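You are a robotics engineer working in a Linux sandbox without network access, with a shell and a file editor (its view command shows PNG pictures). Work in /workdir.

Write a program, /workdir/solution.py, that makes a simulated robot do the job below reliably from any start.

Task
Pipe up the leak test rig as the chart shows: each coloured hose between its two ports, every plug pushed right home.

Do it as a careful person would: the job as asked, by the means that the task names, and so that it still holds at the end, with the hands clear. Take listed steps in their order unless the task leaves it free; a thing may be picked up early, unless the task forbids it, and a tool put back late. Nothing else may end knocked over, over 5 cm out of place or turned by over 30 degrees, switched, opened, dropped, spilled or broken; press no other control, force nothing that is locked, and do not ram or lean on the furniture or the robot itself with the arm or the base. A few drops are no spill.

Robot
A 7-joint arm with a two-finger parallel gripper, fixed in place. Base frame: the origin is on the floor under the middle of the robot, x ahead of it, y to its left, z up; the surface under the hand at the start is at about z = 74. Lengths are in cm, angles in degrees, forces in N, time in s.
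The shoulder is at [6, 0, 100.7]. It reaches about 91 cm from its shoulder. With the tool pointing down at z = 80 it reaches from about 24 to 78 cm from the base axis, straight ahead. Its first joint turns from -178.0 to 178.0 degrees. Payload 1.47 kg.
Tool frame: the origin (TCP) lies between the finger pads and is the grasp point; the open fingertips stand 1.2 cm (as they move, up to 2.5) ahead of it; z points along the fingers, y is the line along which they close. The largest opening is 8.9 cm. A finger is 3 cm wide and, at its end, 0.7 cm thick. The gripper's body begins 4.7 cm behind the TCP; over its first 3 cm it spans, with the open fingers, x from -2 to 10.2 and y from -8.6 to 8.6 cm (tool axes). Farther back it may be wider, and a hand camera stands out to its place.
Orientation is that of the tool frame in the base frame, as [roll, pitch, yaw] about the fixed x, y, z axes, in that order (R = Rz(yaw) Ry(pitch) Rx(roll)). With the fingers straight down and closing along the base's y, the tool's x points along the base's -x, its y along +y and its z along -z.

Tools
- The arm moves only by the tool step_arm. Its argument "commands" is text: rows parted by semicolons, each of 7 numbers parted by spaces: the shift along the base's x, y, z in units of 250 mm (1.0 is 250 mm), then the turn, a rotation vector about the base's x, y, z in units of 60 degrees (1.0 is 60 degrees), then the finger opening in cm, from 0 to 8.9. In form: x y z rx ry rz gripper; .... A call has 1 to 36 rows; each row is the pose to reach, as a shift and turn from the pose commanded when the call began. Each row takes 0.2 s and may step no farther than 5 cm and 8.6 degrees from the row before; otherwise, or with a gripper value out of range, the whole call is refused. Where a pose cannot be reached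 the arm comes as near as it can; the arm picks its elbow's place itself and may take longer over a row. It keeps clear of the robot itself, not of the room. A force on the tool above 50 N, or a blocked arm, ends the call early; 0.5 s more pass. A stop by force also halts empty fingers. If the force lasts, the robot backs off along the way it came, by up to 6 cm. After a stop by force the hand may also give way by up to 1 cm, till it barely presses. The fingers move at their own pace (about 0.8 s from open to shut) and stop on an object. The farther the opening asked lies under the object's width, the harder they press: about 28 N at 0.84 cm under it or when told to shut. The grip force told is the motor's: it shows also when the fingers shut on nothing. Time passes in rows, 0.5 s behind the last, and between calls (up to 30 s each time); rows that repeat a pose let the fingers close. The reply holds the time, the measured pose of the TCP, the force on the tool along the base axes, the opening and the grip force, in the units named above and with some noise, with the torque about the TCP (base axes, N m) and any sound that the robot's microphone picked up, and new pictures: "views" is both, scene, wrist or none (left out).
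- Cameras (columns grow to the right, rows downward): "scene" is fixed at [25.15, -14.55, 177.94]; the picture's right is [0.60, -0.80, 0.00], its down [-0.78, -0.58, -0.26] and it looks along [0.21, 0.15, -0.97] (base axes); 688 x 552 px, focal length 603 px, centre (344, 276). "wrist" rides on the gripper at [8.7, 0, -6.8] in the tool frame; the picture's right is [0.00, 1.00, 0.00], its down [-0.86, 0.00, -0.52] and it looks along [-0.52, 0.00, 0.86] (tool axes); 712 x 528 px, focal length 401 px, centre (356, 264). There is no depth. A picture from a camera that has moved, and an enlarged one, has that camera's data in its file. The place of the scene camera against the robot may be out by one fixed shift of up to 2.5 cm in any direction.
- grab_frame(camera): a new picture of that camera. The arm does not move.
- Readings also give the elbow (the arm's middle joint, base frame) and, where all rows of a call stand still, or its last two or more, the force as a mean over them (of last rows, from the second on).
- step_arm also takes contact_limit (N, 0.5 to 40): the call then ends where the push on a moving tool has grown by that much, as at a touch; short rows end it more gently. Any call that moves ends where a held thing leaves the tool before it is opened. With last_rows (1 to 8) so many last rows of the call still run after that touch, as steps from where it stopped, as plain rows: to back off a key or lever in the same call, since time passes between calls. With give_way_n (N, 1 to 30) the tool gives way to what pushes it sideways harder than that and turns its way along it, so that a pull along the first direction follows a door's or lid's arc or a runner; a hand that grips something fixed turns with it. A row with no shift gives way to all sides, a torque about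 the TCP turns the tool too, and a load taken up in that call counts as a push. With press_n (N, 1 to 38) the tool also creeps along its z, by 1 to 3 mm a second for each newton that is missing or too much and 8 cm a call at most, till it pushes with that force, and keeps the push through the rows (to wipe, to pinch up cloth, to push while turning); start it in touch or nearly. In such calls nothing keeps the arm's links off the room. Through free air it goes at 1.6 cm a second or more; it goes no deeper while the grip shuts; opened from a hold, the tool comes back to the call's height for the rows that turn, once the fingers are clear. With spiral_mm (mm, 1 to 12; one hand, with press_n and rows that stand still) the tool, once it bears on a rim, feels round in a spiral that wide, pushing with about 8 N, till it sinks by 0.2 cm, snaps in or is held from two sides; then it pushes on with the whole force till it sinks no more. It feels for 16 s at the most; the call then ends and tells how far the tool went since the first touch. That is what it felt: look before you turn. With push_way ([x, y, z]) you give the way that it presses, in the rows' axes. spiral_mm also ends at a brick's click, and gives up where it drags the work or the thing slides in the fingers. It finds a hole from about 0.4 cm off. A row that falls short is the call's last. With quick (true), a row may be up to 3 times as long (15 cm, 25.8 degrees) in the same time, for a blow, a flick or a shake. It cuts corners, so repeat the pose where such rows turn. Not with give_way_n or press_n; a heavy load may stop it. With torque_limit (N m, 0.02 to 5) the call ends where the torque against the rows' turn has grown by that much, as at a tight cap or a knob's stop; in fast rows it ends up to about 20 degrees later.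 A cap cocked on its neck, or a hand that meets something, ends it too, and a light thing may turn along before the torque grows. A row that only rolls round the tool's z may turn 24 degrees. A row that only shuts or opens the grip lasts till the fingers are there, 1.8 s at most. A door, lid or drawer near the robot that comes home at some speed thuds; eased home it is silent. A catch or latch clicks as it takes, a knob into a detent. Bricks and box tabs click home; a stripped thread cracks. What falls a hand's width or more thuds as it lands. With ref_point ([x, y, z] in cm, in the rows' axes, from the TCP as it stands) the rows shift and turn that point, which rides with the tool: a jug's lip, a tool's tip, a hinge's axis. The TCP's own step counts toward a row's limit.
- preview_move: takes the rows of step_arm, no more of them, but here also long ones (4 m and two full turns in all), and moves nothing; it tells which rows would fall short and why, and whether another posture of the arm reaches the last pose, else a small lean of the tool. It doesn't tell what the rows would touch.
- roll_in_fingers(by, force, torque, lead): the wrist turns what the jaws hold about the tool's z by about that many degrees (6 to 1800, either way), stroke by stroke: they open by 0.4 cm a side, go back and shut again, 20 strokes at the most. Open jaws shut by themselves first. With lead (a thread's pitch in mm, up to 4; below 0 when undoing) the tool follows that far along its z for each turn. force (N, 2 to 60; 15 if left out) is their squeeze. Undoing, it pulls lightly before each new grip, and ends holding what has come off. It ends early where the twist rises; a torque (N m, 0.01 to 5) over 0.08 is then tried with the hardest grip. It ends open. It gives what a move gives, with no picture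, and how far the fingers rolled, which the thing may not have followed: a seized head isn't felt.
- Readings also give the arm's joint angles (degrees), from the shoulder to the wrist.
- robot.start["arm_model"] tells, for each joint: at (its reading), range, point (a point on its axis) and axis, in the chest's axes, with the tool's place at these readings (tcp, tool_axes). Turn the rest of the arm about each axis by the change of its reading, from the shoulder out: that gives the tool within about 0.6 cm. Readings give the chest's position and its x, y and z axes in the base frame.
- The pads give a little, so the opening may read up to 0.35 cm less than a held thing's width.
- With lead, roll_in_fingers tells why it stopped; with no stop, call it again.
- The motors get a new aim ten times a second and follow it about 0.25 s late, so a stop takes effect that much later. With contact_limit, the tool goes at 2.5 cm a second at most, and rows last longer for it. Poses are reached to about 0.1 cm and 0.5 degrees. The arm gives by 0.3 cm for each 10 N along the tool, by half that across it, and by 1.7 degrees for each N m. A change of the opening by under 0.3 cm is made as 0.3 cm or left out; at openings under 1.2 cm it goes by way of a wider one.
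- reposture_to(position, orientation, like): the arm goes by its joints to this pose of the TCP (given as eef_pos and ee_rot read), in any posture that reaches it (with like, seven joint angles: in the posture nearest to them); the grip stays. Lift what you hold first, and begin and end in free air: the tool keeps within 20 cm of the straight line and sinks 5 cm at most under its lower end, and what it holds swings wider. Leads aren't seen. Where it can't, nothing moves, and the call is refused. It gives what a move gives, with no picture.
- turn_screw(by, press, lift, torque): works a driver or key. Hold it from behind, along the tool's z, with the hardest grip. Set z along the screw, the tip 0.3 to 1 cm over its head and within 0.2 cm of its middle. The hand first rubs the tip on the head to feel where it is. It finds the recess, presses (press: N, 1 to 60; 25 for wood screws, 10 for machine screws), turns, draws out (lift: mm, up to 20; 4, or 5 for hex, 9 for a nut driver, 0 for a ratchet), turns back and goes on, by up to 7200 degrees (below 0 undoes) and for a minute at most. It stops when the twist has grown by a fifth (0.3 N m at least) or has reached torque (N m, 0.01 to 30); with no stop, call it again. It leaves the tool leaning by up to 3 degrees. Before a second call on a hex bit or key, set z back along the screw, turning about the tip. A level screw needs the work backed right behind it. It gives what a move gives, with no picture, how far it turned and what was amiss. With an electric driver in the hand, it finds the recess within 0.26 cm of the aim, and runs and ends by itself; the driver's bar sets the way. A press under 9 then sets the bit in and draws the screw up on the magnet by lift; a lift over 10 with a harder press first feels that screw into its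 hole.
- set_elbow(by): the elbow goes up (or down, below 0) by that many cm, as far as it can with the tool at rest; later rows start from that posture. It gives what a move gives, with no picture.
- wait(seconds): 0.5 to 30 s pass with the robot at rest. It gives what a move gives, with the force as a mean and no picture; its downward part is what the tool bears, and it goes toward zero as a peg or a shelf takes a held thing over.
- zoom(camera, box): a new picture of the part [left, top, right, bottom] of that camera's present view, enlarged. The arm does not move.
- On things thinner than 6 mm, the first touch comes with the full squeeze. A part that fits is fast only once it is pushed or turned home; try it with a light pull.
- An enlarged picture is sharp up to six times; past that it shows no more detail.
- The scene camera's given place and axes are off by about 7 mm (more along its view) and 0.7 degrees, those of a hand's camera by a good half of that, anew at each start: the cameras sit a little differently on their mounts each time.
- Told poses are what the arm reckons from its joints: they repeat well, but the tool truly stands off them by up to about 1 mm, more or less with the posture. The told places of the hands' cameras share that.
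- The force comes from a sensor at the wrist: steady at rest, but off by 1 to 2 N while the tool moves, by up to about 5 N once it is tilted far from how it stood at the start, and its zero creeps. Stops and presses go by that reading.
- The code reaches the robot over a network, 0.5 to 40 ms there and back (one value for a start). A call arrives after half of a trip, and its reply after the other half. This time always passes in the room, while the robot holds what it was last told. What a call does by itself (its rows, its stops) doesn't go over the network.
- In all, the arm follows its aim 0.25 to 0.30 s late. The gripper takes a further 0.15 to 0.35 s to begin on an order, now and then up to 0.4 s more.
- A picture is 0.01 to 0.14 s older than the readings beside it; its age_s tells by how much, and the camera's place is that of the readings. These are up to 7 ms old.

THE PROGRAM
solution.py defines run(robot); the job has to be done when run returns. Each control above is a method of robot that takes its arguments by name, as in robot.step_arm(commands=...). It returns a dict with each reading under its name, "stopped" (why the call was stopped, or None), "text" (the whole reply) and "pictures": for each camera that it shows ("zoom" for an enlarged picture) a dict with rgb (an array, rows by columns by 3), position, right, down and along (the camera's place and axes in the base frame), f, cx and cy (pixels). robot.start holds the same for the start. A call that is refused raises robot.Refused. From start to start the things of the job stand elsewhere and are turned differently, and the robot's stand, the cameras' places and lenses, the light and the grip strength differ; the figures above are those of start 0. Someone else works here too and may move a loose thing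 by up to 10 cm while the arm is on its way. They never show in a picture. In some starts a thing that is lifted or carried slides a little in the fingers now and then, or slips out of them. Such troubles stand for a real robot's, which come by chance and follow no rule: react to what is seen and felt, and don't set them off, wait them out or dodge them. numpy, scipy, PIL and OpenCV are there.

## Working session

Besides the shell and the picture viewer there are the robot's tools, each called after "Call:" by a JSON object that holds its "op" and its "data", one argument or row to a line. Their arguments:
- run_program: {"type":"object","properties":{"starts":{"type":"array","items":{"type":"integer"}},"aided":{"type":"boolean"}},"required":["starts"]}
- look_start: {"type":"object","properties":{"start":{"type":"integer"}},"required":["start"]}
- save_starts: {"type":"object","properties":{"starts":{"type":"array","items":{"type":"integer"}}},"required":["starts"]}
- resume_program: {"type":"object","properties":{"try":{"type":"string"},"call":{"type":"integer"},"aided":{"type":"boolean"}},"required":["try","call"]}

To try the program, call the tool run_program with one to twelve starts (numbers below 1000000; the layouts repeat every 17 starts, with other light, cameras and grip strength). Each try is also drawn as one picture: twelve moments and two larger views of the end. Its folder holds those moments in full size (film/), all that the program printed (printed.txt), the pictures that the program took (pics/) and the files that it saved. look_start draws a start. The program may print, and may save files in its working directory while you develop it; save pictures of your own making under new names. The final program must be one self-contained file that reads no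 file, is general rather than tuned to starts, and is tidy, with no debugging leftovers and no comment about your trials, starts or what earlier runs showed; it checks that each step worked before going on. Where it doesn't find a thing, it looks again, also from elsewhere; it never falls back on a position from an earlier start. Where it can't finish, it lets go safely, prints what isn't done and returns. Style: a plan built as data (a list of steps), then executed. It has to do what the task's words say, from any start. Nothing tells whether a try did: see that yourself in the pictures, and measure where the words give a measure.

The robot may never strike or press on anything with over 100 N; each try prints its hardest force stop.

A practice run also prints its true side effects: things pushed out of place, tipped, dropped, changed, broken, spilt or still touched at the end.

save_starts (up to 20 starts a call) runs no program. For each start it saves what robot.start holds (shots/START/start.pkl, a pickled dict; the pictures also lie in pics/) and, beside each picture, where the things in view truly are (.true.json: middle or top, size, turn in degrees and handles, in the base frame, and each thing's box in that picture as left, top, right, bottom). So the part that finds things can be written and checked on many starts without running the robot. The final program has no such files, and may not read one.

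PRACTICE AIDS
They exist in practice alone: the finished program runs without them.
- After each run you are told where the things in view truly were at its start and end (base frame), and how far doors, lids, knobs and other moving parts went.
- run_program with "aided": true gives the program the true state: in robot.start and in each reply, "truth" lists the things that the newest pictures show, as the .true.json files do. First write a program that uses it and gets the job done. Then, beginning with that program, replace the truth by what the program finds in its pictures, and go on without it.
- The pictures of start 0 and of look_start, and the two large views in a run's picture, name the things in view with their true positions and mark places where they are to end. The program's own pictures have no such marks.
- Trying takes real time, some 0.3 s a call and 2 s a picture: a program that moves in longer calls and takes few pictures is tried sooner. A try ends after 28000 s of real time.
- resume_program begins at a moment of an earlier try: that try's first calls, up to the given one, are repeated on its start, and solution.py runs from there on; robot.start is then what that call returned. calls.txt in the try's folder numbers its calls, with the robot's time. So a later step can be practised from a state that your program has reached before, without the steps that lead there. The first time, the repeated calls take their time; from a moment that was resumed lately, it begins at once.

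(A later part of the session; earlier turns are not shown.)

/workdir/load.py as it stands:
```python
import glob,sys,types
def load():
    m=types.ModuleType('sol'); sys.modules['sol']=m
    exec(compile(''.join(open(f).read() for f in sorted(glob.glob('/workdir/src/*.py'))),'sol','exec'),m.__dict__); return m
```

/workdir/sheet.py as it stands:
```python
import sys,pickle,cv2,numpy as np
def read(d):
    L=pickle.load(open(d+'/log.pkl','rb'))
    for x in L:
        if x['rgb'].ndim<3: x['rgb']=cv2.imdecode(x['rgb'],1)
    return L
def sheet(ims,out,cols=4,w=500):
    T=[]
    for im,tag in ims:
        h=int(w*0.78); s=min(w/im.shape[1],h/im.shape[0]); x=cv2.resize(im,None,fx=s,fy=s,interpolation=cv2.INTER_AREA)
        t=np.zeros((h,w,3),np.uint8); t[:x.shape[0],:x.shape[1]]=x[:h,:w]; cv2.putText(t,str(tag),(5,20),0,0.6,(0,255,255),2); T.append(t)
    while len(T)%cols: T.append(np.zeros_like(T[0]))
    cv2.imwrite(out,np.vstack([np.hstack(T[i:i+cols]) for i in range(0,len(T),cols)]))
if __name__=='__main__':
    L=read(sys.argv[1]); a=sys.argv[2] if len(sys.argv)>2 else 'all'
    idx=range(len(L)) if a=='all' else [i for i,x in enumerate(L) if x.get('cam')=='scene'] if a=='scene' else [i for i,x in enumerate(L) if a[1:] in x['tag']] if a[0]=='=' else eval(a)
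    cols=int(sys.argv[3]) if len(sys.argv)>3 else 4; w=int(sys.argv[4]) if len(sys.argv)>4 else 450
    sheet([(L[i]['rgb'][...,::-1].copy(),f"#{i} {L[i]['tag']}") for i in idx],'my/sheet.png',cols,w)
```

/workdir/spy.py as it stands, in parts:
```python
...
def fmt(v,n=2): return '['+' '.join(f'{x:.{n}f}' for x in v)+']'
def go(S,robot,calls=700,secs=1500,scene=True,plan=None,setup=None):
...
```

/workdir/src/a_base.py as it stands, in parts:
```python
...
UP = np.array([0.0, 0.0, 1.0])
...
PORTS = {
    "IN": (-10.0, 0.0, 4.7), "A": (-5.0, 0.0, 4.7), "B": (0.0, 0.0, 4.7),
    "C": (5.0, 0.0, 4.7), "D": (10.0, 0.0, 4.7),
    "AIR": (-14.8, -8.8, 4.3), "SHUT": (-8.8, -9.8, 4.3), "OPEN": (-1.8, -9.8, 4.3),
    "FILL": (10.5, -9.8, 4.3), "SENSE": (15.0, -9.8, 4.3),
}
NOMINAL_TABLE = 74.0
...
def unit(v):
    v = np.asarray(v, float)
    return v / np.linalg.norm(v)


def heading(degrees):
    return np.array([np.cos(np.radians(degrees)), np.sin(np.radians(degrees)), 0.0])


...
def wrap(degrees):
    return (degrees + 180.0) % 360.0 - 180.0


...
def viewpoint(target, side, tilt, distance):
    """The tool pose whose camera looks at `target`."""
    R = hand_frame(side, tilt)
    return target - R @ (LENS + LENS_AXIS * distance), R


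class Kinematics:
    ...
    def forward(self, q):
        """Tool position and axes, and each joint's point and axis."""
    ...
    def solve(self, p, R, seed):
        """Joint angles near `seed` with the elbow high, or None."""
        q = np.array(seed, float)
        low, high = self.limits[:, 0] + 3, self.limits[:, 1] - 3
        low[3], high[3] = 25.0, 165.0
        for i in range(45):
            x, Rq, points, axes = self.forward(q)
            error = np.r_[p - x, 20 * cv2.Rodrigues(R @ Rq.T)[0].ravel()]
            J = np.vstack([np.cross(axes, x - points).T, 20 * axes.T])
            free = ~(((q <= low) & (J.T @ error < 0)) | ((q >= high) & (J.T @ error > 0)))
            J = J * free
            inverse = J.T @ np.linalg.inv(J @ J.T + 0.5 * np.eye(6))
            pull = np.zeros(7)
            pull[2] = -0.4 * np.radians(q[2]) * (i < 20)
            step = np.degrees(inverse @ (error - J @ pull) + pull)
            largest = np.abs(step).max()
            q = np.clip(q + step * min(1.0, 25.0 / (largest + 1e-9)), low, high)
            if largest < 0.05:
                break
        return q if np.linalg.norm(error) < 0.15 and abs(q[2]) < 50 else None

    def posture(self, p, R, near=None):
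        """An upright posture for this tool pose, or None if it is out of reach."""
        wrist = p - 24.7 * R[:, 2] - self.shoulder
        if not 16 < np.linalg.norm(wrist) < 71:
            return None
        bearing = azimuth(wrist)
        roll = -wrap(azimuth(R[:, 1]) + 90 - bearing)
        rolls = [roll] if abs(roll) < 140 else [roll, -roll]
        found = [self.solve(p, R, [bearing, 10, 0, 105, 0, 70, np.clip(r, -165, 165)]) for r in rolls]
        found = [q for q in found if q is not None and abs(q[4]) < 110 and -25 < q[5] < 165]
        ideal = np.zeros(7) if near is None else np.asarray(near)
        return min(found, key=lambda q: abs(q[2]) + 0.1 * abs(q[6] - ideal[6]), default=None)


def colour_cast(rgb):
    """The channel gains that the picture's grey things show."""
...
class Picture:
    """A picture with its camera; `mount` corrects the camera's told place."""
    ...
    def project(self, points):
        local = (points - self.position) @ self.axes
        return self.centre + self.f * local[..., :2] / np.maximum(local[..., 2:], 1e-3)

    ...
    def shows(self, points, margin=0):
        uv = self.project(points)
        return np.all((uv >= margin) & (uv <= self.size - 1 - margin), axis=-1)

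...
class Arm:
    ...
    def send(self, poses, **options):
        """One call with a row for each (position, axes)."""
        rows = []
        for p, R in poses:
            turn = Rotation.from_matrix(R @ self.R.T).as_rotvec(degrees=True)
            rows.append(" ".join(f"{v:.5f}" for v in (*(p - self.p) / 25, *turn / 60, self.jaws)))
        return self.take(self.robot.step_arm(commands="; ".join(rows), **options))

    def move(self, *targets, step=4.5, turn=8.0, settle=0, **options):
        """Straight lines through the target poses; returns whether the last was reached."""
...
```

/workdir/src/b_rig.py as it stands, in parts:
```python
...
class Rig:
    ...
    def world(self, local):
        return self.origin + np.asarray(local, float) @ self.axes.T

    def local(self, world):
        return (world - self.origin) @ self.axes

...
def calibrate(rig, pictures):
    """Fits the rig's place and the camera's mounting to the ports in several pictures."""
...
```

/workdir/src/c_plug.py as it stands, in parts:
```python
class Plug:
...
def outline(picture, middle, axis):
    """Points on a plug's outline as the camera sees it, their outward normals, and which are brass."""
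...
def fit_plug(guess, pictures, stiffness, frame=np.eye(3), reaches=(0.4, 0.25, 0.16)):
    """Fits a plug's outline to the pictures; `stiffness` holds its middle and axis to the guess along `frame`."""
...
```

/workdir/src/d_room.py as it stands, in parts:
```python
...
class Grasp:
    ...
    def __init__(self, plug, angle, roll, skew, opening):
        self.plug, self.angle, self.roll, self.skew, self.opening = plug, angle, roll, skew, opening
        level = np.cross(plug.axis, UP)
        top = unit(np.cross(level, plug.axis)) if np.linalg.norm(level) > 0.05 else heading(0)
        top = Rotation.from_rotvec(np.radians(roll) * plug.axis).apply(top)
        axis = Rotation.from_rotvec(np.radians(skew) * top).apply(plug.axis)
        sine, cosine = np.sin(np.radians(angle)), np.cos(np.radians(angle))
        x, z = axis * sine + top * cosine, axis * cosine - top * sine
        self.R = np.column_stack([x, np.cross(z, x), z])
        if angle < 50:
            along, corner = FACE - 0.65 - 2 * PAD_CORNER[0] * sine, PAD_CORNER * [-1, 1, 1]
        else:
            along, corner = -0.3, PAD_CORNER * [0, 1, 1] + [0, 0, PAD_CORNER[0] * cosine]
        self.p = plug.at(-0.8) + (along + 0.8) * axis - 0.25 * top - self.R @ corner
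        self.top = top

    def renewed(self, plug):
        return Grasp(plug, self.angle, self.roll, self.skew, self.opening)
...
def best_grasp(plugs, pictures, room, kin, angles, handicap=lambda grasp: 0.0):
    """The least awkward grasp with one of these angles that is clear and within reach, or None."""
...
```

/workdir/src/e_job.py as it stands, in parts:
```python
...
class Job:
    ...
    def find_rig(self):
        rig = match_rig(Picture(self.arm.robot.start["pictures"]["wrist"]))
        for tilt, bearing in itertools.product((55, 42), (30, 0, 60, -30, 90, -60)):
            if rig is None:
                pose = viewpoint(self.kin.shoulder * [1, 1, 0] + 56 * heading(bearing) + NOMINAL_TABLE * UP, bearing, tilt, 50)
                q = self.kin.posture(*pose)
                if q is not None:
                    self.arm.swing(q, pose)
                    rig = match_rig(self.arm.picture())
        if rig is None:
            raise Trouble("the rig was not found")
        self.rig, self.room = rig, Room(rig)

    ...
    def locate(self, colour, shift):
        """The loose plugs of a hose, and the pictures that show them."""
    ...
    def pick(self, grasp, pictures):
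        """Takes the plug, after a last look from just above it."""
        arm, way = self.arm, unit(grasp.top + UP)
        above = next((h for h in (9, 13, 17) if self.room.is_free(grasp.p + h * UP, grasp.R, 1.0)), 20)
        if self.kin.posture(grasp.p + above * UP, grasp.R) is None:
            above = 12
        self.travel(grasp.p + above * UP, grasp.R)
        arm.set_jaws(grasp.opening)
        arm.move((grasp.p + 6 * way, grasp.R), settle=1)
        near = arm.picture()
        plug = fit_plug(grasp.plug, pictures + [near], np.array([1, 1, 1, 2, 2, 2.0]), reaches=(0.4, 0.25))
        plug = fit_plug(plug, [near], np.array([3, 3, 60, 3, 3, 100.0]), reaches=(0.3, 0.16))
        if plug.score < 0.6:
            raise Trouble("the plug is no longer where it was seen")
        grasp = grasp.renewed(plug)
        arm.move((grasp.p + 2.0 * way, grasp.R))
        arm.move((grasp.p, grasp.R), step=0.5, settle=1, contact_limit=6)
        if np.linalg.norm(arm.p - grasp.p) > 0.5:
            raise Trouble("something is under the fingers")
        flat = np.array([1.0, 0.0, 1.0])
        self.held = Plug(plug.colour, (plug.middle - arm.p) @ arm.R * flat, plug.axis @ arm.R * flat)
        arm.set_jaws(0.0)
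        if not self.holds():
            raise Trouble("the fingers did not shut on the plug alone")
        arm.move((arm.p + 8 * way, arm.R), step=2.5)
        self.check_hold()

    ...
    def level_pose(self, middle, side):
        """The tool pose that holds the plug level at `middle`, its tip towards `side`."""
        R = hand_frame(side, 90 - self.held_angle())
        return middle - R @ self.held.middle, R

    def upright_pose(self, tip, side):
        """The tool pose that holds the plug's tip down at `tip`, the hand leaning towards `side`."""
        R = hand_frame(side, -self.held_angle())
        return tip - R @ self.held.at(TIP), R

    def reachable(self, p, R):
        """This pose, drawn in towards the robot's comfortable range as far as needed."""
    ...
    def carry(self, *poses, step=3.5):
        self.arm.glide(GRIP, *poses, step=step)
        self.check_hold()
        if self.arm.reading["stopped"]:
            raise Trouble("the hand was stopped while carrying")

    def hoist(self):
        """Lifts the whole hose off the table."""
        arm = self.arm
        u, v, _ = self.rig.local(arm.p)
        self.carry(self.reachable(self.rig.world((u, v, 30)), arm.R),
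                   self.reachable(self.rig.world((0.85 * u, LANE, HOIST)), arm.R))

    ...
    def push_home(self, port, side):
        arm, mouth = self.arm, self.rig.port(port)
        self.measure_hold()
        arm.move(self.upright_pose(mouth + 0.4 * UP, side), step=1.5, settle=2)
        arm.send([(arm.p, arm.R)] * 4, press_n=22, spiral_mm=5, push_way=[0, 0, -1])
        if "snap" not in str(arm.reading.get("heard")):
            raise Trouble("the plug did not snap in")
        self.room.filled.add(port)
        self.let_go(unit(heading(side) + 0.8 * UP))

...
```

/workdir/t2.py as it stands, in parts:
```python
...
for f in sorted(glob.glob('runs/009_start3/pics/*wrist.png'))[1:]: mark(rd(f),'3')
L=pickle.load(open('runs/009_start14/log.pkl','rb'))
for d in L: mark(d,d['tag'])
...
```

View /workdir/my/sheet.png

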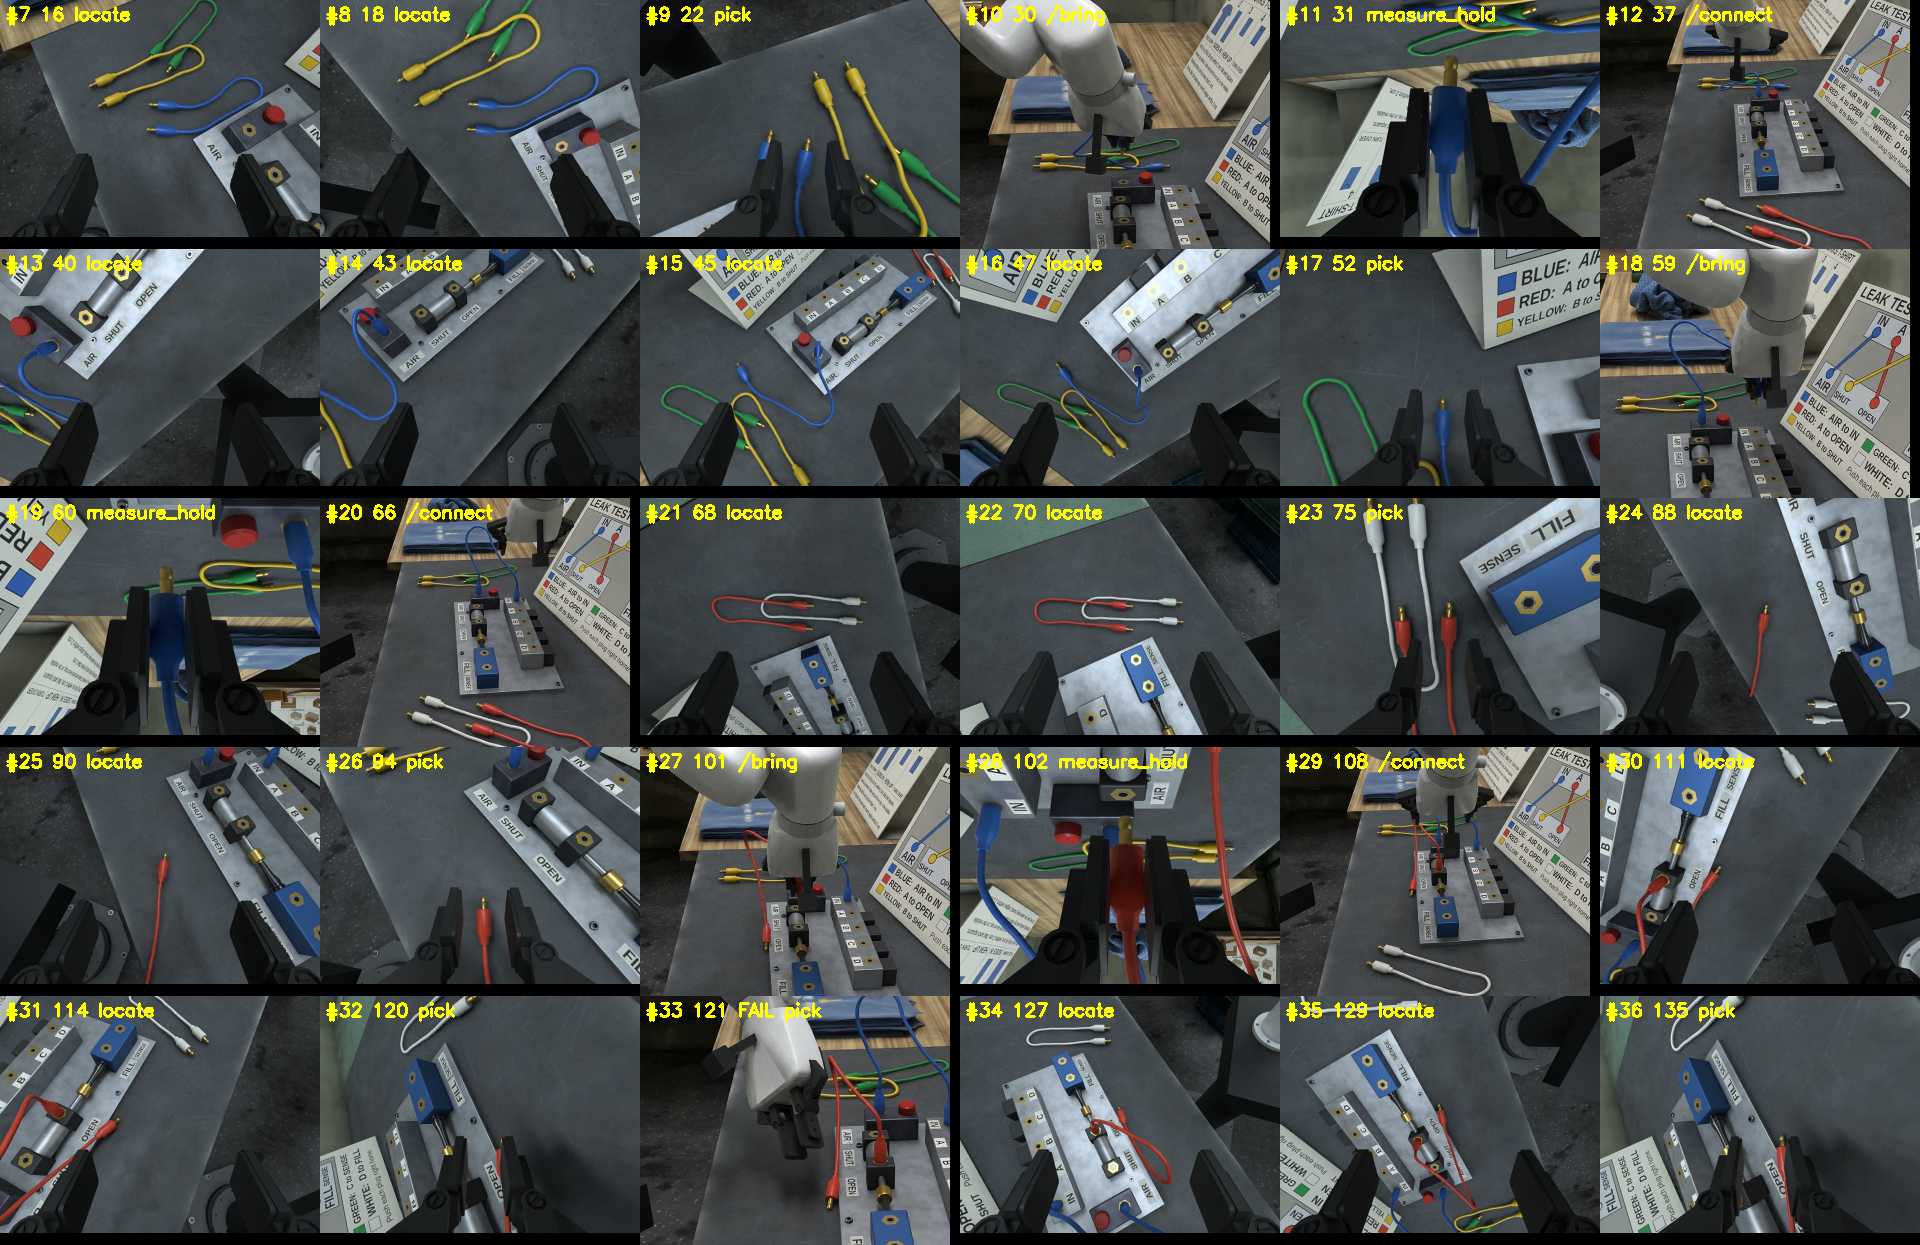

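```bash
cd /workdir; python3 - <<'E'
from load import load; S=load()
import pickle,numpy as np
st=pickle.load(open('shots/0/start.pkl','rb')); k=S.Kinematics(st); print(k.limits.tolist()); print(np.round(k.points,1).tolist())
for q in ([8,-65,23,165,50,28,-34],[-13,-64,22,165,48,27,-33],[-67,-35,8,160,63,77,-125],[-45,-5,-2,144,54,74,-140],[-19,-1,4,147,40,50,44],[47.7,-30.9,0.6,137.3,0.4,73.7,-131.9]):
    p,R,P,A=k.forward(np.array(q,float)); w=p-24.7*R[:,2]-k.shoulder; print(q,np.round(w,1),round(np.linalg.norm(w),1))
E
python3 - <<'E'
s=open('/workdir/src/a_base.py').read()
s=s.replace("low[3], high[3] = 25.0, 165.0","low[3], high[3] = 25.0, 153.0")
s=s.replace("if not 16 < np.linalg.norm(wrist) < 71:","if np.linalg.norm(wrist) > 71 or np.linalg.norm(wrist[:2]) < 17:")
open('/workdir/src/a_base.py','w').write(s)
s=open('/workdir/src/e_job.py').read()
s=s.replace("arm, way = self.arm, unit(grasp.top + UP)","arm, way = self.arm, grasp.way")
s=s.replace('''        arm.send([(arm.p, arm.R)] * 4, press_n=22, spiral_mm=5, push_way=[0, 0, -1])
        if "snap" not in str(arm.reading.get("heard")):''','''        arm.send([(arm.p, arm.R)] * 4, press_n=9, spiral_mm=5, push_way=[0, 0, -1])
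        heard = str(arm.reading.get("heard"))
        arm.move((arm.p - 1.6 * UP, arm.R), step=0.15, contact_limit=22)
        if "snap" not in heard + str(arm.reading.get("heard")):''')
s=s.replace('''self.kin.shoulder * [1, 1, 0] + 56 * heading(bearing) + NOMINAL_TABLE * UP, bearing, tilt, 50)''','''self.kin.shoulder * [1, 1, 0] + 58 * heading(bearing) + NOMINAL_TABLE * UP, bearing, tilt, 50)''')
s=s.replace("itertools.product((55, 42), (30, 0, 60, -30, 90, -60))","itertools.product((46, 15), (30, 0, 60, -30, 90, -60))")
open('/workdir/src/e_job.py','w').write(s)
s=open('/workdir/src/d_room.py').read()
s=s.replace("        self.top = top\n","        self.top = top\n        self.way = unit(0.5 * top + UP - (UP @ self.R[:, 1]) * self.R[:, 1])\n")
open('/workdir/src/d_room.py','w').write(s)
E
cat > solution.py <<'E'
import sys
sys.path.insert(0,'/workdir')
from load import load; S=load()
import spy, numpy as np
def setup(S,sp):
    def exp(job):
        arm,rig=job.arm,job.rig; col='yellow'
        hand=1 if float(np.sum(sp.start['pictures']['scene']['rgb'][:5,:5]))%2 else -1
        hand=1 if sp.start['pictures']['scene']['position'][2] in HAND else -1
        plugs,pics=job.locate(col,0)
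        side=lambda p,o: np.cross(p.axis,S.UP)@(o.middle-p.middle)
        p=plugs[0] if side(plugs[0],plugs[1])*hand>0 else plugs[1]
        g=S.best_grasp([p],pics,job.room,job.kin,S.SHALLOW_ANGLES); job.pick(g,pics); print('hand',hand,'angle',g.angle)
        u,v,w=S.PORTS['OPEN']
        def free(tag,pic=False):
            sp.tag=tag; sp.grab_frame(camera='scene'); tt=sp.truth.get(col+' hose plug',[])
            tt=[t for t in tt if np.linalg.norm(t['centre']-arm.p)>5]
            return ' '.join(f"{spy.fmt(rig.local(np.array(t['centre']))-[u,0,0],0)}az{S.wrap(t['yaw']-90-rig.right):.0f}d{90-t['tilt']}" for t in tt) or '?'
        V=[[('U',2,-13,36),('U',2,-13,14)],
           [('U',2,-19,36),('U',2,-19,14)],
           [('L',16,-21,38),('L',16,-21,25),('L',-6,-21,12)],
           [('L',25,-22,38),('L',25,-22,25),('L',-6,-22,10)],
           [('U',16,-21,36),('U',16,-21,22),('U',-6,-21,9)],
           [('U',25,-21,36),('U',25,-21,22),('U',-6,-21,9)],
           [('L',14,-22,38),('L',14,-22,22),('L',-10,-21,7),('U',-6,-16,9)],
           [('M',-16,-21,38),('M',-16,-21,25),('M',6,-21,12)]]
        job.hoist()
        for i,path in enumerate(V):
            txt=f'V{i}'
            try:
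              for k,(kind,a,b,c) in enumerate(path+[('U',0,v,w+3),('U',0,v,w+0.4)]):
                X=rig.world((u+a,b,c))
                pose=job.upright_pose(X,rig.right) if kind=='U' else job.level_pose(X,rig.right+(180 if kind=='M' else 0))
                job.carry(job.reachable(*pose))
                if k!=len(path): txt+=' | '+free(f'V{i}.{k}'+('end' if k>len(path) else ''))
              print(txt)
              job.carry(job.reachable(*job.upright_pose(rig.world((u,-16,20)),rig.right)),job.reachable(*job.upright_pose(rig.world((u,-18,37)),rig.right)))
            except S.Trouble as e: print(txt,e)
    S.Job.exp=exp
import pickle
HAND=[pickle.load(open(f'/workdir/shots/{s}/start.pkl','rb'))['pictures']['scene']['position'][2] for s in (6,3)]
def run(robot): spy.go(S,robot,calls=300,secs=800,plan=lambda P:P[:1]+[('exp',)],setup=setup)
E
```

```text
[[-175.0, 175.0], [-116.0, 118.0], [-175.0, 175.0], [-3.0, 181.0], [-175.0, 175.0], [-95.0, 178.0], [-175.0, 175.0]]
[[6.0, 0.0, 100.7], [6.0, 0.0, 100.7], [-4.1, -11.2, 125.8], [-1.2, -7.8, 128.5], [22.2, 18.4, 126.3], [22.2, 18.4, 126.3], [27.2, 24.0, 116.6]]
[8, -65, 23, 165, 50, 28, -34] [14.   7.7 22.4] 27.5
[-13, -64, 22, 165, 48, 27, -33] [16.1  1.8 22.4] 27.6
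[-67, -35, 8, 160, 63, 77, -125] [ 12.5 -23.5  10.1] 28.4
[-45, -5, -2, 144, 54, 74, -140] [ 23.8 -28.    4.2] 37.0
[-19, -1, 4, 147, 40, 50, 44] [ 34.6 -12.5   2.6] 36.9
[47.7, -30.9, 0.6, 137.3, 0.4, 73.7, -131.9] [21.3 24.  25.6] 41.1
```

Call:
{"op": "run_program", "data": {
  "starts": [6,23,3,20],
  "aided": true
}}

```text
start 6: the program ran to its end; ended at 164 s after 106 calls; force stops 0; side effects: yellow hose b is still touched; picture: runs/011_start6/film.png
truly, at the start (base frame, cm): blue air hose middle [40.9, 14.4, 74.3]; blue hose plug middle [30.2, 15.9, 74.7], turned -87.0 degrees; blue hose plug middle [30.4, 11.7, 74.7], turned -87.0 degrees; red air hose middle [39.0, -30.6, 74.3]; red hose plug middle [28.9, -26.9, 74.7], turned -98.0 degrees; red hose plug middle [28.2, -31.1, 74.7], turned -98.0 degrees; yellow air hose middle [37.8, 22.4, 74.3]; yellow hose plug middle [27.3, 25.0, 74.7], turned -92.0 degrees; yellow hose plug middle [27.2, 20.8, 74.7], turned -92.0 degrees; green air hose middle [50.3, 27.3, 74.3]; green hose plug middle [39.9, 30.2, 74.7], turned -95.0 degrees; green hose plug middle [39.6, 26.0, 74.7], turned -95.0 degrees; white air hose middle [47.1, -39.5, 74.3]; white hose plug middle [37.3, -43.9, 74.7], turned -54.0 degrees; white hose plug middle [39.8, -47.3, 74.7], turned -54.0 degrees; hose chart middle [70.9, -5.8, 87.3], turned -80.0 degrees
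truly, at the end (base frame, cm): blue air hose middle [40.9, 14.5, 74.3]; blue hose plug middle [30.2, 15.9, 74.7], turned -87.0 degrees; blue hose plug middle [30.5, 11.7, 74.8], turned -85.0 degrees; red air hose middle [39.0, -30.6, 74.3]; red hose plug middle [28.9, -26.9, 74.7], turned -98.0 degrees; red hose plug middle [28.2, -31.1, 74.7], turned -98.0 degrees; yellow air hose middle [27.9, 0.8, 106.7]; yellow hose plug middle [29.0, 0.2, 89.3], turned -51.0 degrees; yellow hose plug middle [32.4, -5.6, 113.4], turned 9.0 degrees; green air hose middle [50.3, 27.3, 74.3]; green hose plug middle [39.9, 30.2, 74.7], turned -95.0 degrees; green hose plug middle [39.6, 26.0, 74.7], turned -95.0 degrees; white air hose middle [47.1, -39.5, 74.3]; white hose plug middle [37.3, -43.9, 74.7], turned -54.0 degrees; white hose plug middle [39.8, -47.3, 74.7], turned -54.0 degrees
hand 1 angle 30
V0 | [1 -20 18]az-26d82 | [1 -18 2]az-21d65 | [8 -16 1]az-11d28
V1 | [0 -29 17]az-38d85 | [1 -21 2]az-19d54 | [10 -16 1]az-9d18
V2 | [15 -25 7]az-110d74 | [11 -28 2]az-126d34 | ? | ?
V3 | [26 -24 6]az-109d72 | [27 -29 2]az-102d33 | ? | ?
V4 | [12 -25 15]az-46d80 | [13 -28 2]az-38d84 | [5 -19 1]az-0d18 | [13 -16 1]az10d5
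V5 | [26 -29 15]az-44d77 | [21 -25 2]az-43d76 | [1 -17 1]az3d18 | [15 -16 1]az-1d16
V6 | [14 -27 5]az-117d74 | ? | ? | ? | ?
V7 | [-14 -19 4]az58d79 | [-12 -12 2]az96d26 | [-9 -16 1]az-159d5 | [-6 -16 1]az49d18
filled 0 clock 164.3 calls 106 real 338

start 23: the program ran to its end; ended at 160 s after 109 calls; force stops 0; side effects: yellow hose a is still touched; yellow hose b does not stay where it was left; picture: runs/011_start23/film.png
truly, at the start (base frame, cm): blue air hose middle [40.9, 14.4, 74.3]; blue hose plug middle [30.2, 15.9, 74.7], turned -87.0 degrees; blue hose plug middle [30.4, 11.7, 74.7], turned -87.0 degrees; red air hose middle [39.0, -30.6, 74.3]; red hose plug middle [28.9, -26.9, 74.7], turned -98.0 degrees; red hose plug middle [28.2, -31.1, 74.7], turned -98.0 degrees; yellow air hose middle [37.8, 22.4, 74.3]; yellow hose plug middle [27.3, 25.0, 74.7], turned -92.0 degrees; yellow hose plug middle [27.2, 20.8, 74.7], turned -92.0 degrees; green air hose middle [50.3, 27.3, 74.3]; green hose plug middle [39.9, 30.2, 74.7], turned -95.0 degrees; green hose plug middle [39.6, 26.0, 74.7], turned -95.0 degrees; white air hose middle [47.1, -39.5, 74.3]; white hose plug middle [37.3, -43.9, 74.7], turned -54.0 degrees; white hose plug middle [39.8, -47.3, 74.7], turned -54.0 degrees
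truly, at the end (base frame, cm): blue air hose middle [40.8, 14.4, 74.3]; blue hose plug middle [30.1, 15.7, 74.7], turned -87.0 degrees; blue hose plug middle [30.4, 11.7, 74.7], turned -87.0 degrees; red air hose middle [39.0, -30.6, 74.3]; red hose plug middle [28.8, -27.1, 74.7], turned -97.0 degrees; red hose plug middle [28.2, -31.1, 74.7], turned -98.0 degrees; yellow air hose middle [26.4, -1.6, 105.7]; yellow hose plug middle [32.4, -5.4, 113.5], turned 10.0 degrees; yellow hose plug middle [22.9, 2.5, 88.2], turned -123.0 degrees; green air hose middle [50.3, 27.3, 74.3]; green hose plug middle [39.9, 30.2, 74.7], turned -95.0 degrees; green hose plug middle [39.6, 26.0, 74.7], turned -95.0 degrees; white air hose middle [47.1, -39.5, 74.3]; white hose plug middle [37.3, -43.9, 74.7], turned -54.0 degrees; white hose plug middle [39.8, -47.3, 74.7], turned -54.0 degrees
Not done: the arm cannot get there
hand -1 angle 30
V0 | [-6 -17 14]az-132d82 | [-6 -16 2]az114d72 | [-6 -15 2]az44d65
V1 | [-6 -27 14]az-123d82 | [-7 -20 2]az122d60 | [-8 -15 2]az57d76
V2 | [12 -21 7]az-161d78 | [11 -17 2]az173d50 | [0 -17 1]az35d0 | [3 -16 1]az-5d24
V3 | [20 -22 7]az-161d80 | [16 -16 2]az-151d42 | [4 -17 1]az-135d0 | [3 -16 1]az3d22
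V4 | [11 -26 13]az-128d86 | [10 -22 2]az173d70 | [-2 -16 2]az45d34 | [5 -16 1]az-6d18
V5 | [24 -24 12]az-130d81 | [16 -24 2]az-169d74 | [-0 -16 1]az45d19 | [1 -16 1]az-7d22
V6 | [10 -25 6]az-160d84 | [6 -21 2]az-143d43 | [-7 -19 1]az36d0 | [-8 -16 2]az55d37 | [-7 -15 2]az71d68
V7 | [-11 -19 6]az18d82 | [-11 -19 2]az18d51 | ? | [-7 -33 -4]az-122d59
filled 0 clock 159.7 calls 106 real 318

start 3: the program ran to its end; ended at 168 s after 107 calls; force stops 0; side effects: yellow hose b is still touched; picture: runs/011_start3/film.png
truly, at the start (base frame, cm): blue air hose middle [30.0, 63.3, 74.3]; blue hose plug middle [21.2, 57.2, 74.7], turned -44.0 degrees; blue hose plug middle [24.2, 54.2, 74.7], turned -44.0 degrees; red air hose middle [58.9, 25.2, 74.3]; red hose plug middle [51.8, 17.0, 74.7], turned -23.0 degrees; red hose plug middle [55.6, 15.3, 74.7], turned -23.0 degrees; yellow air hose middle [15.0, 61.9, 74.7]; yellow hose plug middle [5.5, 57.6, 74.7], turned -59.0 degrees; yellow hose plug middle [7.7, 54.0, 74.7], turned -59.0 degrees; green air hose middle [21.8, 73.1, 74.3]; green hose plug middle [15.3, 64.6, 74.7], turned -26.0 degrees; green hose plug middle [19.0, 62.7, 74.7], turned -26.0 degrees; white air hose middle [62.5, 10.6, 74.3]; white hose plug middle [53.3, 4.9, 74.7], turned -47.0 degrees; white hose plug middle [56.2, 1.9, 74.7], turned -47.0 degrees
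truly, at the end (base frame, cm): blue air hose middle [30.0, 63.3, 74.3]; blue hose plug middle [21.2, 57.2, 74.7], turned -44.0 degrees; blue hose plug middle [24.2, 54.2, 74.7], turned -44.0 degrees; red air hose middle [58.9, 25.2, 74.3]; red hose plug middle [51.8, 17.0, 74.7], turned -23.0 degrees; red hose plug middle [55.6, 15.3, 74.7], turned -23.0 degrees; yellow air hose middle [27.9, 30.8, 107.5]; yellow hose plug middle [30.1, 30.4, 90.3], turned 15.0 degrees; yellow hose plug middle [33.6, 33.4, 113.4], turned 48.0 degrees; green air hose middle [21.8, 73.1, 74.4]; green hose plug middle [15.3, 64.5, 74.8], turned -26.0 degrees; green hose plug middle [19.0, 62.7, 74.8], turned -26.0 degrees; white air hose middle [62.5, 10.6, 74.3]; white hose plug middle [53.3, 4.9, 74.7], turned -47.0 degrees; white hose plug middle [56.2, 1.9, 74.7], turned -47.0 degrees
hand 1 angle 30
V0 | [2 -20 17]az-28d86 | [2 -18 2]az-23d70 | [8 -16 1]az-31d30
V1 | [1 -24 16]az-33d87 | [7 -27 2]az-35d54 | [10 -16 1]az-18d18
V2 | [12 -26 6]az-119d86 | [11 -34 -5]az-126d71 | [-11 -28 -17]az-21d86 | [-7 -35 -4]az-44d55
V3 | [24 -27 6]az-114d80 | [22 -34 -5]az-123d72 | [-12 -31 -19]az-35d83 | [-6 -34 -4]az-45d55
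V4 | [13 -29 16]az-37d83 | [15 -24 2]az-29d82 | [1 -17 1]az-16d28 | [6 -16 1]az-26d18
V5 | [29 -27 16]az-30d77 | [24 -26 2]az-38d89 | [-12 -32 -11]az-31d78 | [-5 -35 -5]az-34d57
V6 | [12 -26 6]az-110d84 | [14 -33 -8]az-98d78 | [-13 -30 -20]az-8d87 | [-11 -33 -9]az-34d75 | [-7 -34 -4]az-50d53
V7 | [-12 -13 6]az60d82 | [-16 -17 2]az136d48 | [-14 -20 1]az162d13 | [-9 -16 1]az35d19
filled 0 clock 167.5 calls 107 real 347

start 20: the program ran to its end; ended at 175 s after 105 calls; force stops 0; side effects: yellow hose a is still touched; picture: runs/011_start20/film.png
truly, at the start (base frame, cm): blue air hose middle [30.0, 63.3, 74.3]; blue hose plug middle [21.2, 57.2, 74.7], turned -44.0 degrees; blue hose plug middle [24.2, 54.2, 74.7], turned -44.0 degrees; red air hose middle [58.9, 25.2, 74.3]; red hose plug middle [51.8, 17.0, 74.7], turned -23.0 degrees; red hose plug middle [55.6, 15.3, 74.7], turned -23.0 degrees; yellow air hose middle [15.0, 61.9, 74.7]; yellow hose plug middle [5.5, 57.6, 74.7], turned -59.0 degrees; yellow hose plug middle [7.7, 54.0, 74.7], turned -59.0 degrees; green air hose middle [21.8, 73.1, 74.3]; green hose plug middle [15.3, 64.6, 74.7], turned -26.0 degrees; green hose plug middle [19.0, 62.7, 74.7], turned -26.0 degrees; white air hose middle [62.5, 10.6, 74.3]; white hose plug middle [53.3, 4.9, 74.7], turned -47.0 degrees; white hose plug middle [56.2, 1.9, 74.7], turned -47.0 degrees
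truly, at the end (base frame, cm): blue air hose middle [30.0, 63.3, 74.3]; blue hose plug middle [21.2, 57.2, 74.7], turned -44.0 degrees; blue hose plug middle [24.2, 54.2, 74.7], turned -44.0 degrees; yellow air hose middle [29.0, 32.9, 105.5]; yellow hose plug middle [34.0, 33.3, 113.4], turned 35.0 degrees; yellow hose plug middle [20.9, 35.8, 89.1], turned -25.0 degrees; green air hose middle [21.8, 73.1, 74.4]; green hose plug middle [15.3, 64.6, 74.8], turned -26.0 degrees; green hose plug middle [18.9, 62.8, 74.8], turned -28.0 degrees; white air hose middle [62.5, 10.6, 74.3]; white hose plug middle [53.3, 4.9, 74.7], turned -47.0 degrees; white hose plug middle [56.2, 1.9, 74.7], turned -47.0 degrees
hand -1 angle 36
V0 | [-5 -20 12]az-70d79 | [-15 -32 0]az-76d40 | [-5 -35 -6]az-105d64
V1 | [-1 -21 11]az-70d82 | [-22 -27 2]az-121d33 | [-17 -26 1]az-163d0
V2 | [11 -22 6]az-138d78 | [8 -26 2]az-156d47 | [-0 -17 1]az35d0 | [-1 -15 2]az1d51
V3 | [25 -25 7]az-132d80 | [16 -25 2]az-157d43 | [-2 -17 1]az54d0 | [-2 -15 2]az10d53
V4 | [16 -28 11]az-52d86 | [10 -28 2]az-148d69 | [-9 -34 -13]az-101d77 | [-8 -35 -4]az-89d53
V5 | [23 -30 11]az-52d81 | [20 -33 -1]az-58d72 | [-12 -32 -13]az-117d74 | [-9 -35 -4]az-94d52
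V6 | [12 -26 6]az-128d86 | [-3 -19 1]az-175d19 | [-6 -17 1]az49d0 | [-21 -15 1]az138d18 | [-20 -14 1]az160d0
V7 | [-12 -17 6]az50d86 | [-5 -17 2]az34d34 | [18 -22 1]az160d0 | [18 -21 1]az153d10
filled 0 clock 175.5 calls 105 real 367
```

```bash
cd /workdir; head -12 runs/011_start23/trace.txt | cut -c1-200; cat > t6.py <<'E'
from load import load; S=load()
import pickle,numpy as np,cv2,re,sys,glob
from sheet import read,sheet
from scipy.spatial.transform import Rotation as Rot
ims=[]
for d in sys.argv[1:]:
    L=read(d)
    try: o,r,m=pickle.load(open(d+'/rig.pkl','rb'))
    except: m=np.zeros(6)
    T=open(d+'/trace.txt').read().split('\n'); col=None
    for i,l in enumerate(T):
        if l.startswith('> connect'): col=l.split()[2]
        if l.startswith('> measure_hold'):
            x=re.search(r'\[(\S+) (\S+) (\S+)\] ang(\S+)',l); mid=np.array([float(x[k]) for k in (1,2,3)]); a=np.radians(float(x[4]))
            n=int(re.search(r'pic#(\d+)',T[i+1])[1]); D=L[n]; p=np.array(D['eef']); R=Rot.from_euler('xyz',D['rot'],degrees=True).as_matrix()
            cast=S.colour_cast([e for e in L[:n] if e['key']=='wrist'][-1]['rgb'])
            pic=S.Picture(D,m,cast); g=S.Plug(col,p+R@mid,R@[np.sin(a),0,np.cos(a)])
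            sight=S.unit(g.middle-pic.position); fr=np.column_stack([np.cross(R[:,1],sight),R[:,1],sight])
            f=S.fit_plug(g,[pic],np.array([1,1,1,1,1,1.]),fr,reaches=(0.4,0.25,0.16,0.1))
            e=(f.middle-g.middle)@fr; ax=f.axis@R
            print(d[-8:],col,np.round(e,2),'tip depth %.2f'%((f.at(2.4)-g.at(2.4))@sight),'dang %.1f'%(np.degrees(np.arctan2(ax[0],ax[2])-a)),round(f.score,2))
            im=D['rgb'][...,::-1].copy(); im=np.clip(im*1.5,0,255).astype(np.uint8)
            for u,v in pic.project(S.outline(pic,f.middle,f.axis)[0]): cv2.circle(im,(int(round(u)),int(round(v))),1,(255,0,255),-1)
            ims.append((im[:,200:520],col))
H=[np.hstack([x[0] for x in ims[i:i+6]]+[np.zeros_like(ims[0][0])]*(6-len(ims[i:i+6]))) for i in range(0,min(12,len(ims)),6)]
cv2.imwrite('my/sheet.png',np.vstack(H))
E
python3 t6.py runs/010_start{3,6,13}
```

```text
> survey 
   1 repost 1  4.9 [47.68, 3.37, 97.37] [-180, 0, 79] F [0.0, -0.3, 0.1] op 8.88 q [9, -10, -4, 126, -1, 64, -74]  
   2 pic#0 grab_frame wrist
   3 repost 1  7.0 [40.48, -10.55, 90.3] [-180, -55, 59] F [0.5, -0.2, 1.1] op 8.88 q [-44, -4, -3, 144, 56, 73, -139]  
   4 pic#1 grab_frame wrist
   5 repost 1  13.3 [44.61, -2.72, 90.37] [180, -55, -85] F [-0.3, 0.8, 0.2] op 8.88 q [15, 3, 8, 136, -54, 76, 139]  
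   6 pic#2 grab_frame wrist
   7 repost 1  15.7 [47.33, -18.02, 97.48] [-180, 0, -80] F [0.0, -0.2, 0.2] op 8.88 q [-23, -4, 0, 120, 0, 64, 57]  
   8 pic#3 grab_frame wrist
   REFUSED reposture_to it found no way there; nothing moved
   9 repost 1  17.8 [36.68, -25.56, 105.04] [-161, -13, -56] F [0.1, -0.3, 0.3] op 8.88 q [-47, -28, -1, 135, 20, 59, -3]  
   REFUSED reposture_to it found no way there; nothing moved
0_start3 blue [0.01 0.09 0.03] tip depth -0.83 dang 20.6 0.95
0_start3 blue [-0.04  0.08  0.25] tip depth 0.13 dang 3.0 1.0
0_start3 red [ 0.03  0.14 -0.13] tip depth 0.35 dang -11.9 0.91
0_start3 red [0.12 0.14 0.22] tip depth 0.02 dang 4.9 0.98
0_start6 blue [-0.11  0.19  0.04] tip depth 0.14 dang -2.4 0.97
0_start6 red [-0.05  0.17 -1.47] tip depth -0.94 dang -13.9 0.87
0_start6 red [-0.2   0.12 -1.03] tip depth -1.00 dang -0.8 0.8
0_start6 red [-0.09  0.15 -0.87] tip depth -0.80 dang -1.7 0.79
_start13 blue [-0.04  0.17  0.78] tip depth 0.01 dang 18.6 0.89
_start13 blue [0.08 0.08 0.15] tip depth 0.05 dang 2.5 0.92
_start13 red [-0.    0.11  0.29] tip depth 0.08 dang 5.3 0.91
```

View /workdir/my/sheet.png

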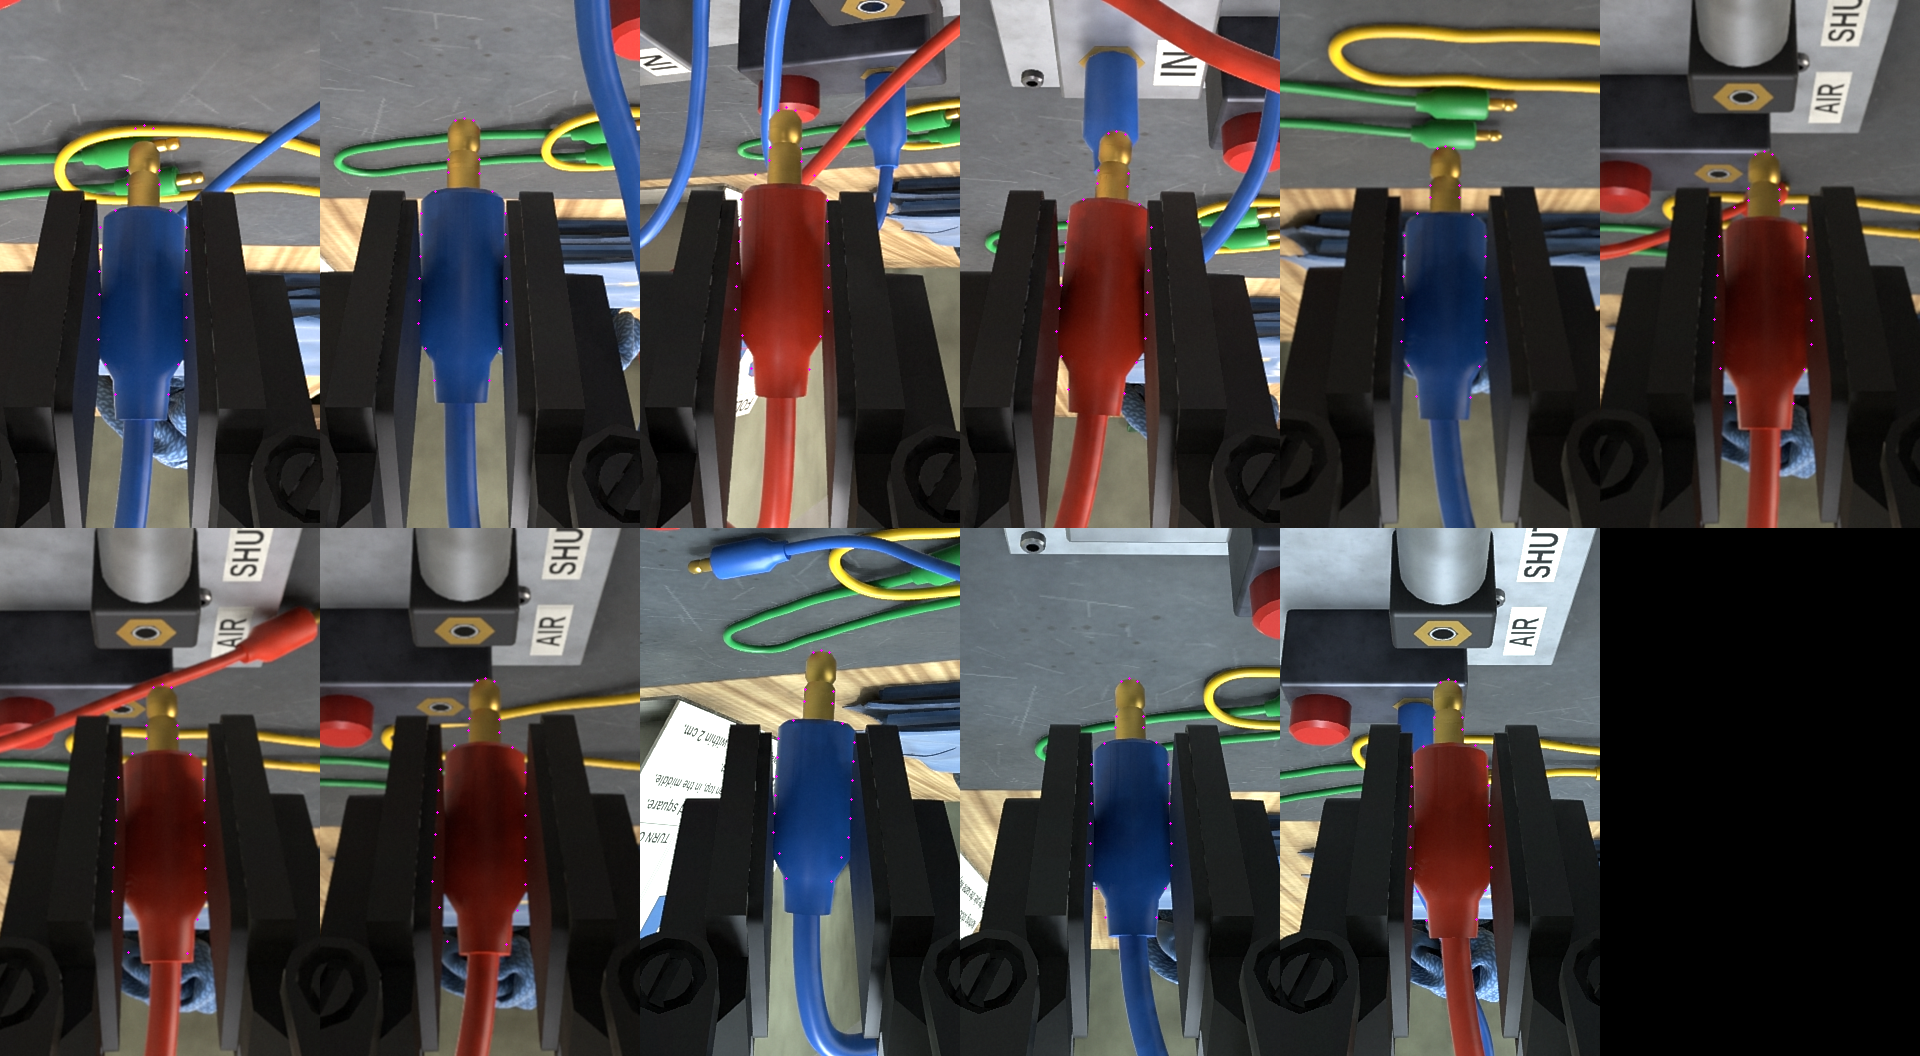

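```bash
cd /workdir; sed -n 12,16p runs/011_start23/trace.txt | cut -c1-200; python3 - <<'E'
from load import load; S=load()
import pickle,numpy as np,cv2
st=pickle.load(open('shots/23/start.pkl','rb')); k=S.Kinematics(st); rig=S.Rig([50.4,-7.3,74],-90.5)
for turn,more,far in ((0,0,0),(0,0,7),(0,12,0),(-25,0,0),(25,0,0)):
    p,R=S.viewpoint(rig.world((28,-13,0)),rig.right+90-25+turn,45+more,42+far); q=k.posture(p,R); w=p-24.7*R[:,2]-k.shoulder
    print(np.round(p,1),None if q is None else np.round(q),np.round(w,1),np.linalg.norm(w))
# top views of the table in rig frame from survey pictures
from sheet import read
T=[]
for d in ['009_start0','009_start2','009_start4','009_start8','009_start10','009_start13','009_start14','009_start15']:
    L=read('runs/'+d); P=[S.Picture(x) for x in L if x['tag'][0]=='c']; rig=[r for r in map(S.match_rig,P) if r][0]; rig,m=S.calibrate(rig,P)
    u,v=np.meshgrid(np.arange(-65,65,.2),np.arange(30,-45,-.2)); W=rig.world(np.stack([u,v,0*u],-1)); acc=np.zeros(u.shape+(3,)); n=np.zeros(u.shape)
    for x in L:
        if x['tag'] in('l1','r1','c1','l2','r2','f'):
            p=S.Picture(x,m); uv=p.project(W).astype(np.float32); ok=p.shows(W)&(uv[...,1]<330 if x['tag']!='f' else 1>0)|(p.shows(W)&(np.abs(uv[...,0]-356)<120)&(x['tag']!='f'))
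            im=cv2.remap(x['rgb'],uv[...,0],uv[...,1],1); ok&=n==0; acc[ok]=im[ok]; n+=ok
    im=np.clip(acc*1.4,0,255).astype(np.uint8)[...,::-1].copy()
    for vv in(-30,-35): cv2.line(im,(0,int((30-vv)*5)),(650,int((30-vv)*5)),(0,0,255),1)
    cv2.putText(im,d,(5,15),0,.5,(0,255,255)); T.append(im)
T.append(T[0]*0)
cv2.imwrite('my/sheet.png',np.vstack([np.hstack(T[i:i+3]) for i in(0,3,6)]))
E
```

```text
   REFUSED reposture_to it found no way there; nothing moved
   10 repost 1  19.1 [31.1, -27.91, 108.01] [-162, -30, -44] F [0.0, 0.1, 0.4] op 8.88 q [-58, -40, -2, 143, 28, 56, -32]  
   REFUSED reposture_to it found no way there; nothing moved
! survey the arm cannot get there
> locate yellow 0 
[ 26.8 -30.2 103.8] [-154.  -85.   41.  153.   90.  115.  -93.] [  5.  -22.7  20.6] 31.052107350259615
[ 25.3 -29.5 110.6] [-74. -51.   0. 150.  40.  56. -64.] [  3.5 -22.   27.4] 35.27639867121886
[ 21.4 -27.7 100.8] None [ -3.3 -18.8  13.5] 23.354209952184185
[ 29.9 -26.3 103.8] None [ 12.7 -12.8  20.6] 27.385569203378473
[ 25.7 -35.1 103.8] [ -83.  -23.    0.  138.   49.   68. -103.] [  2.2 -34.9  20.6] 40.59152255049652
```

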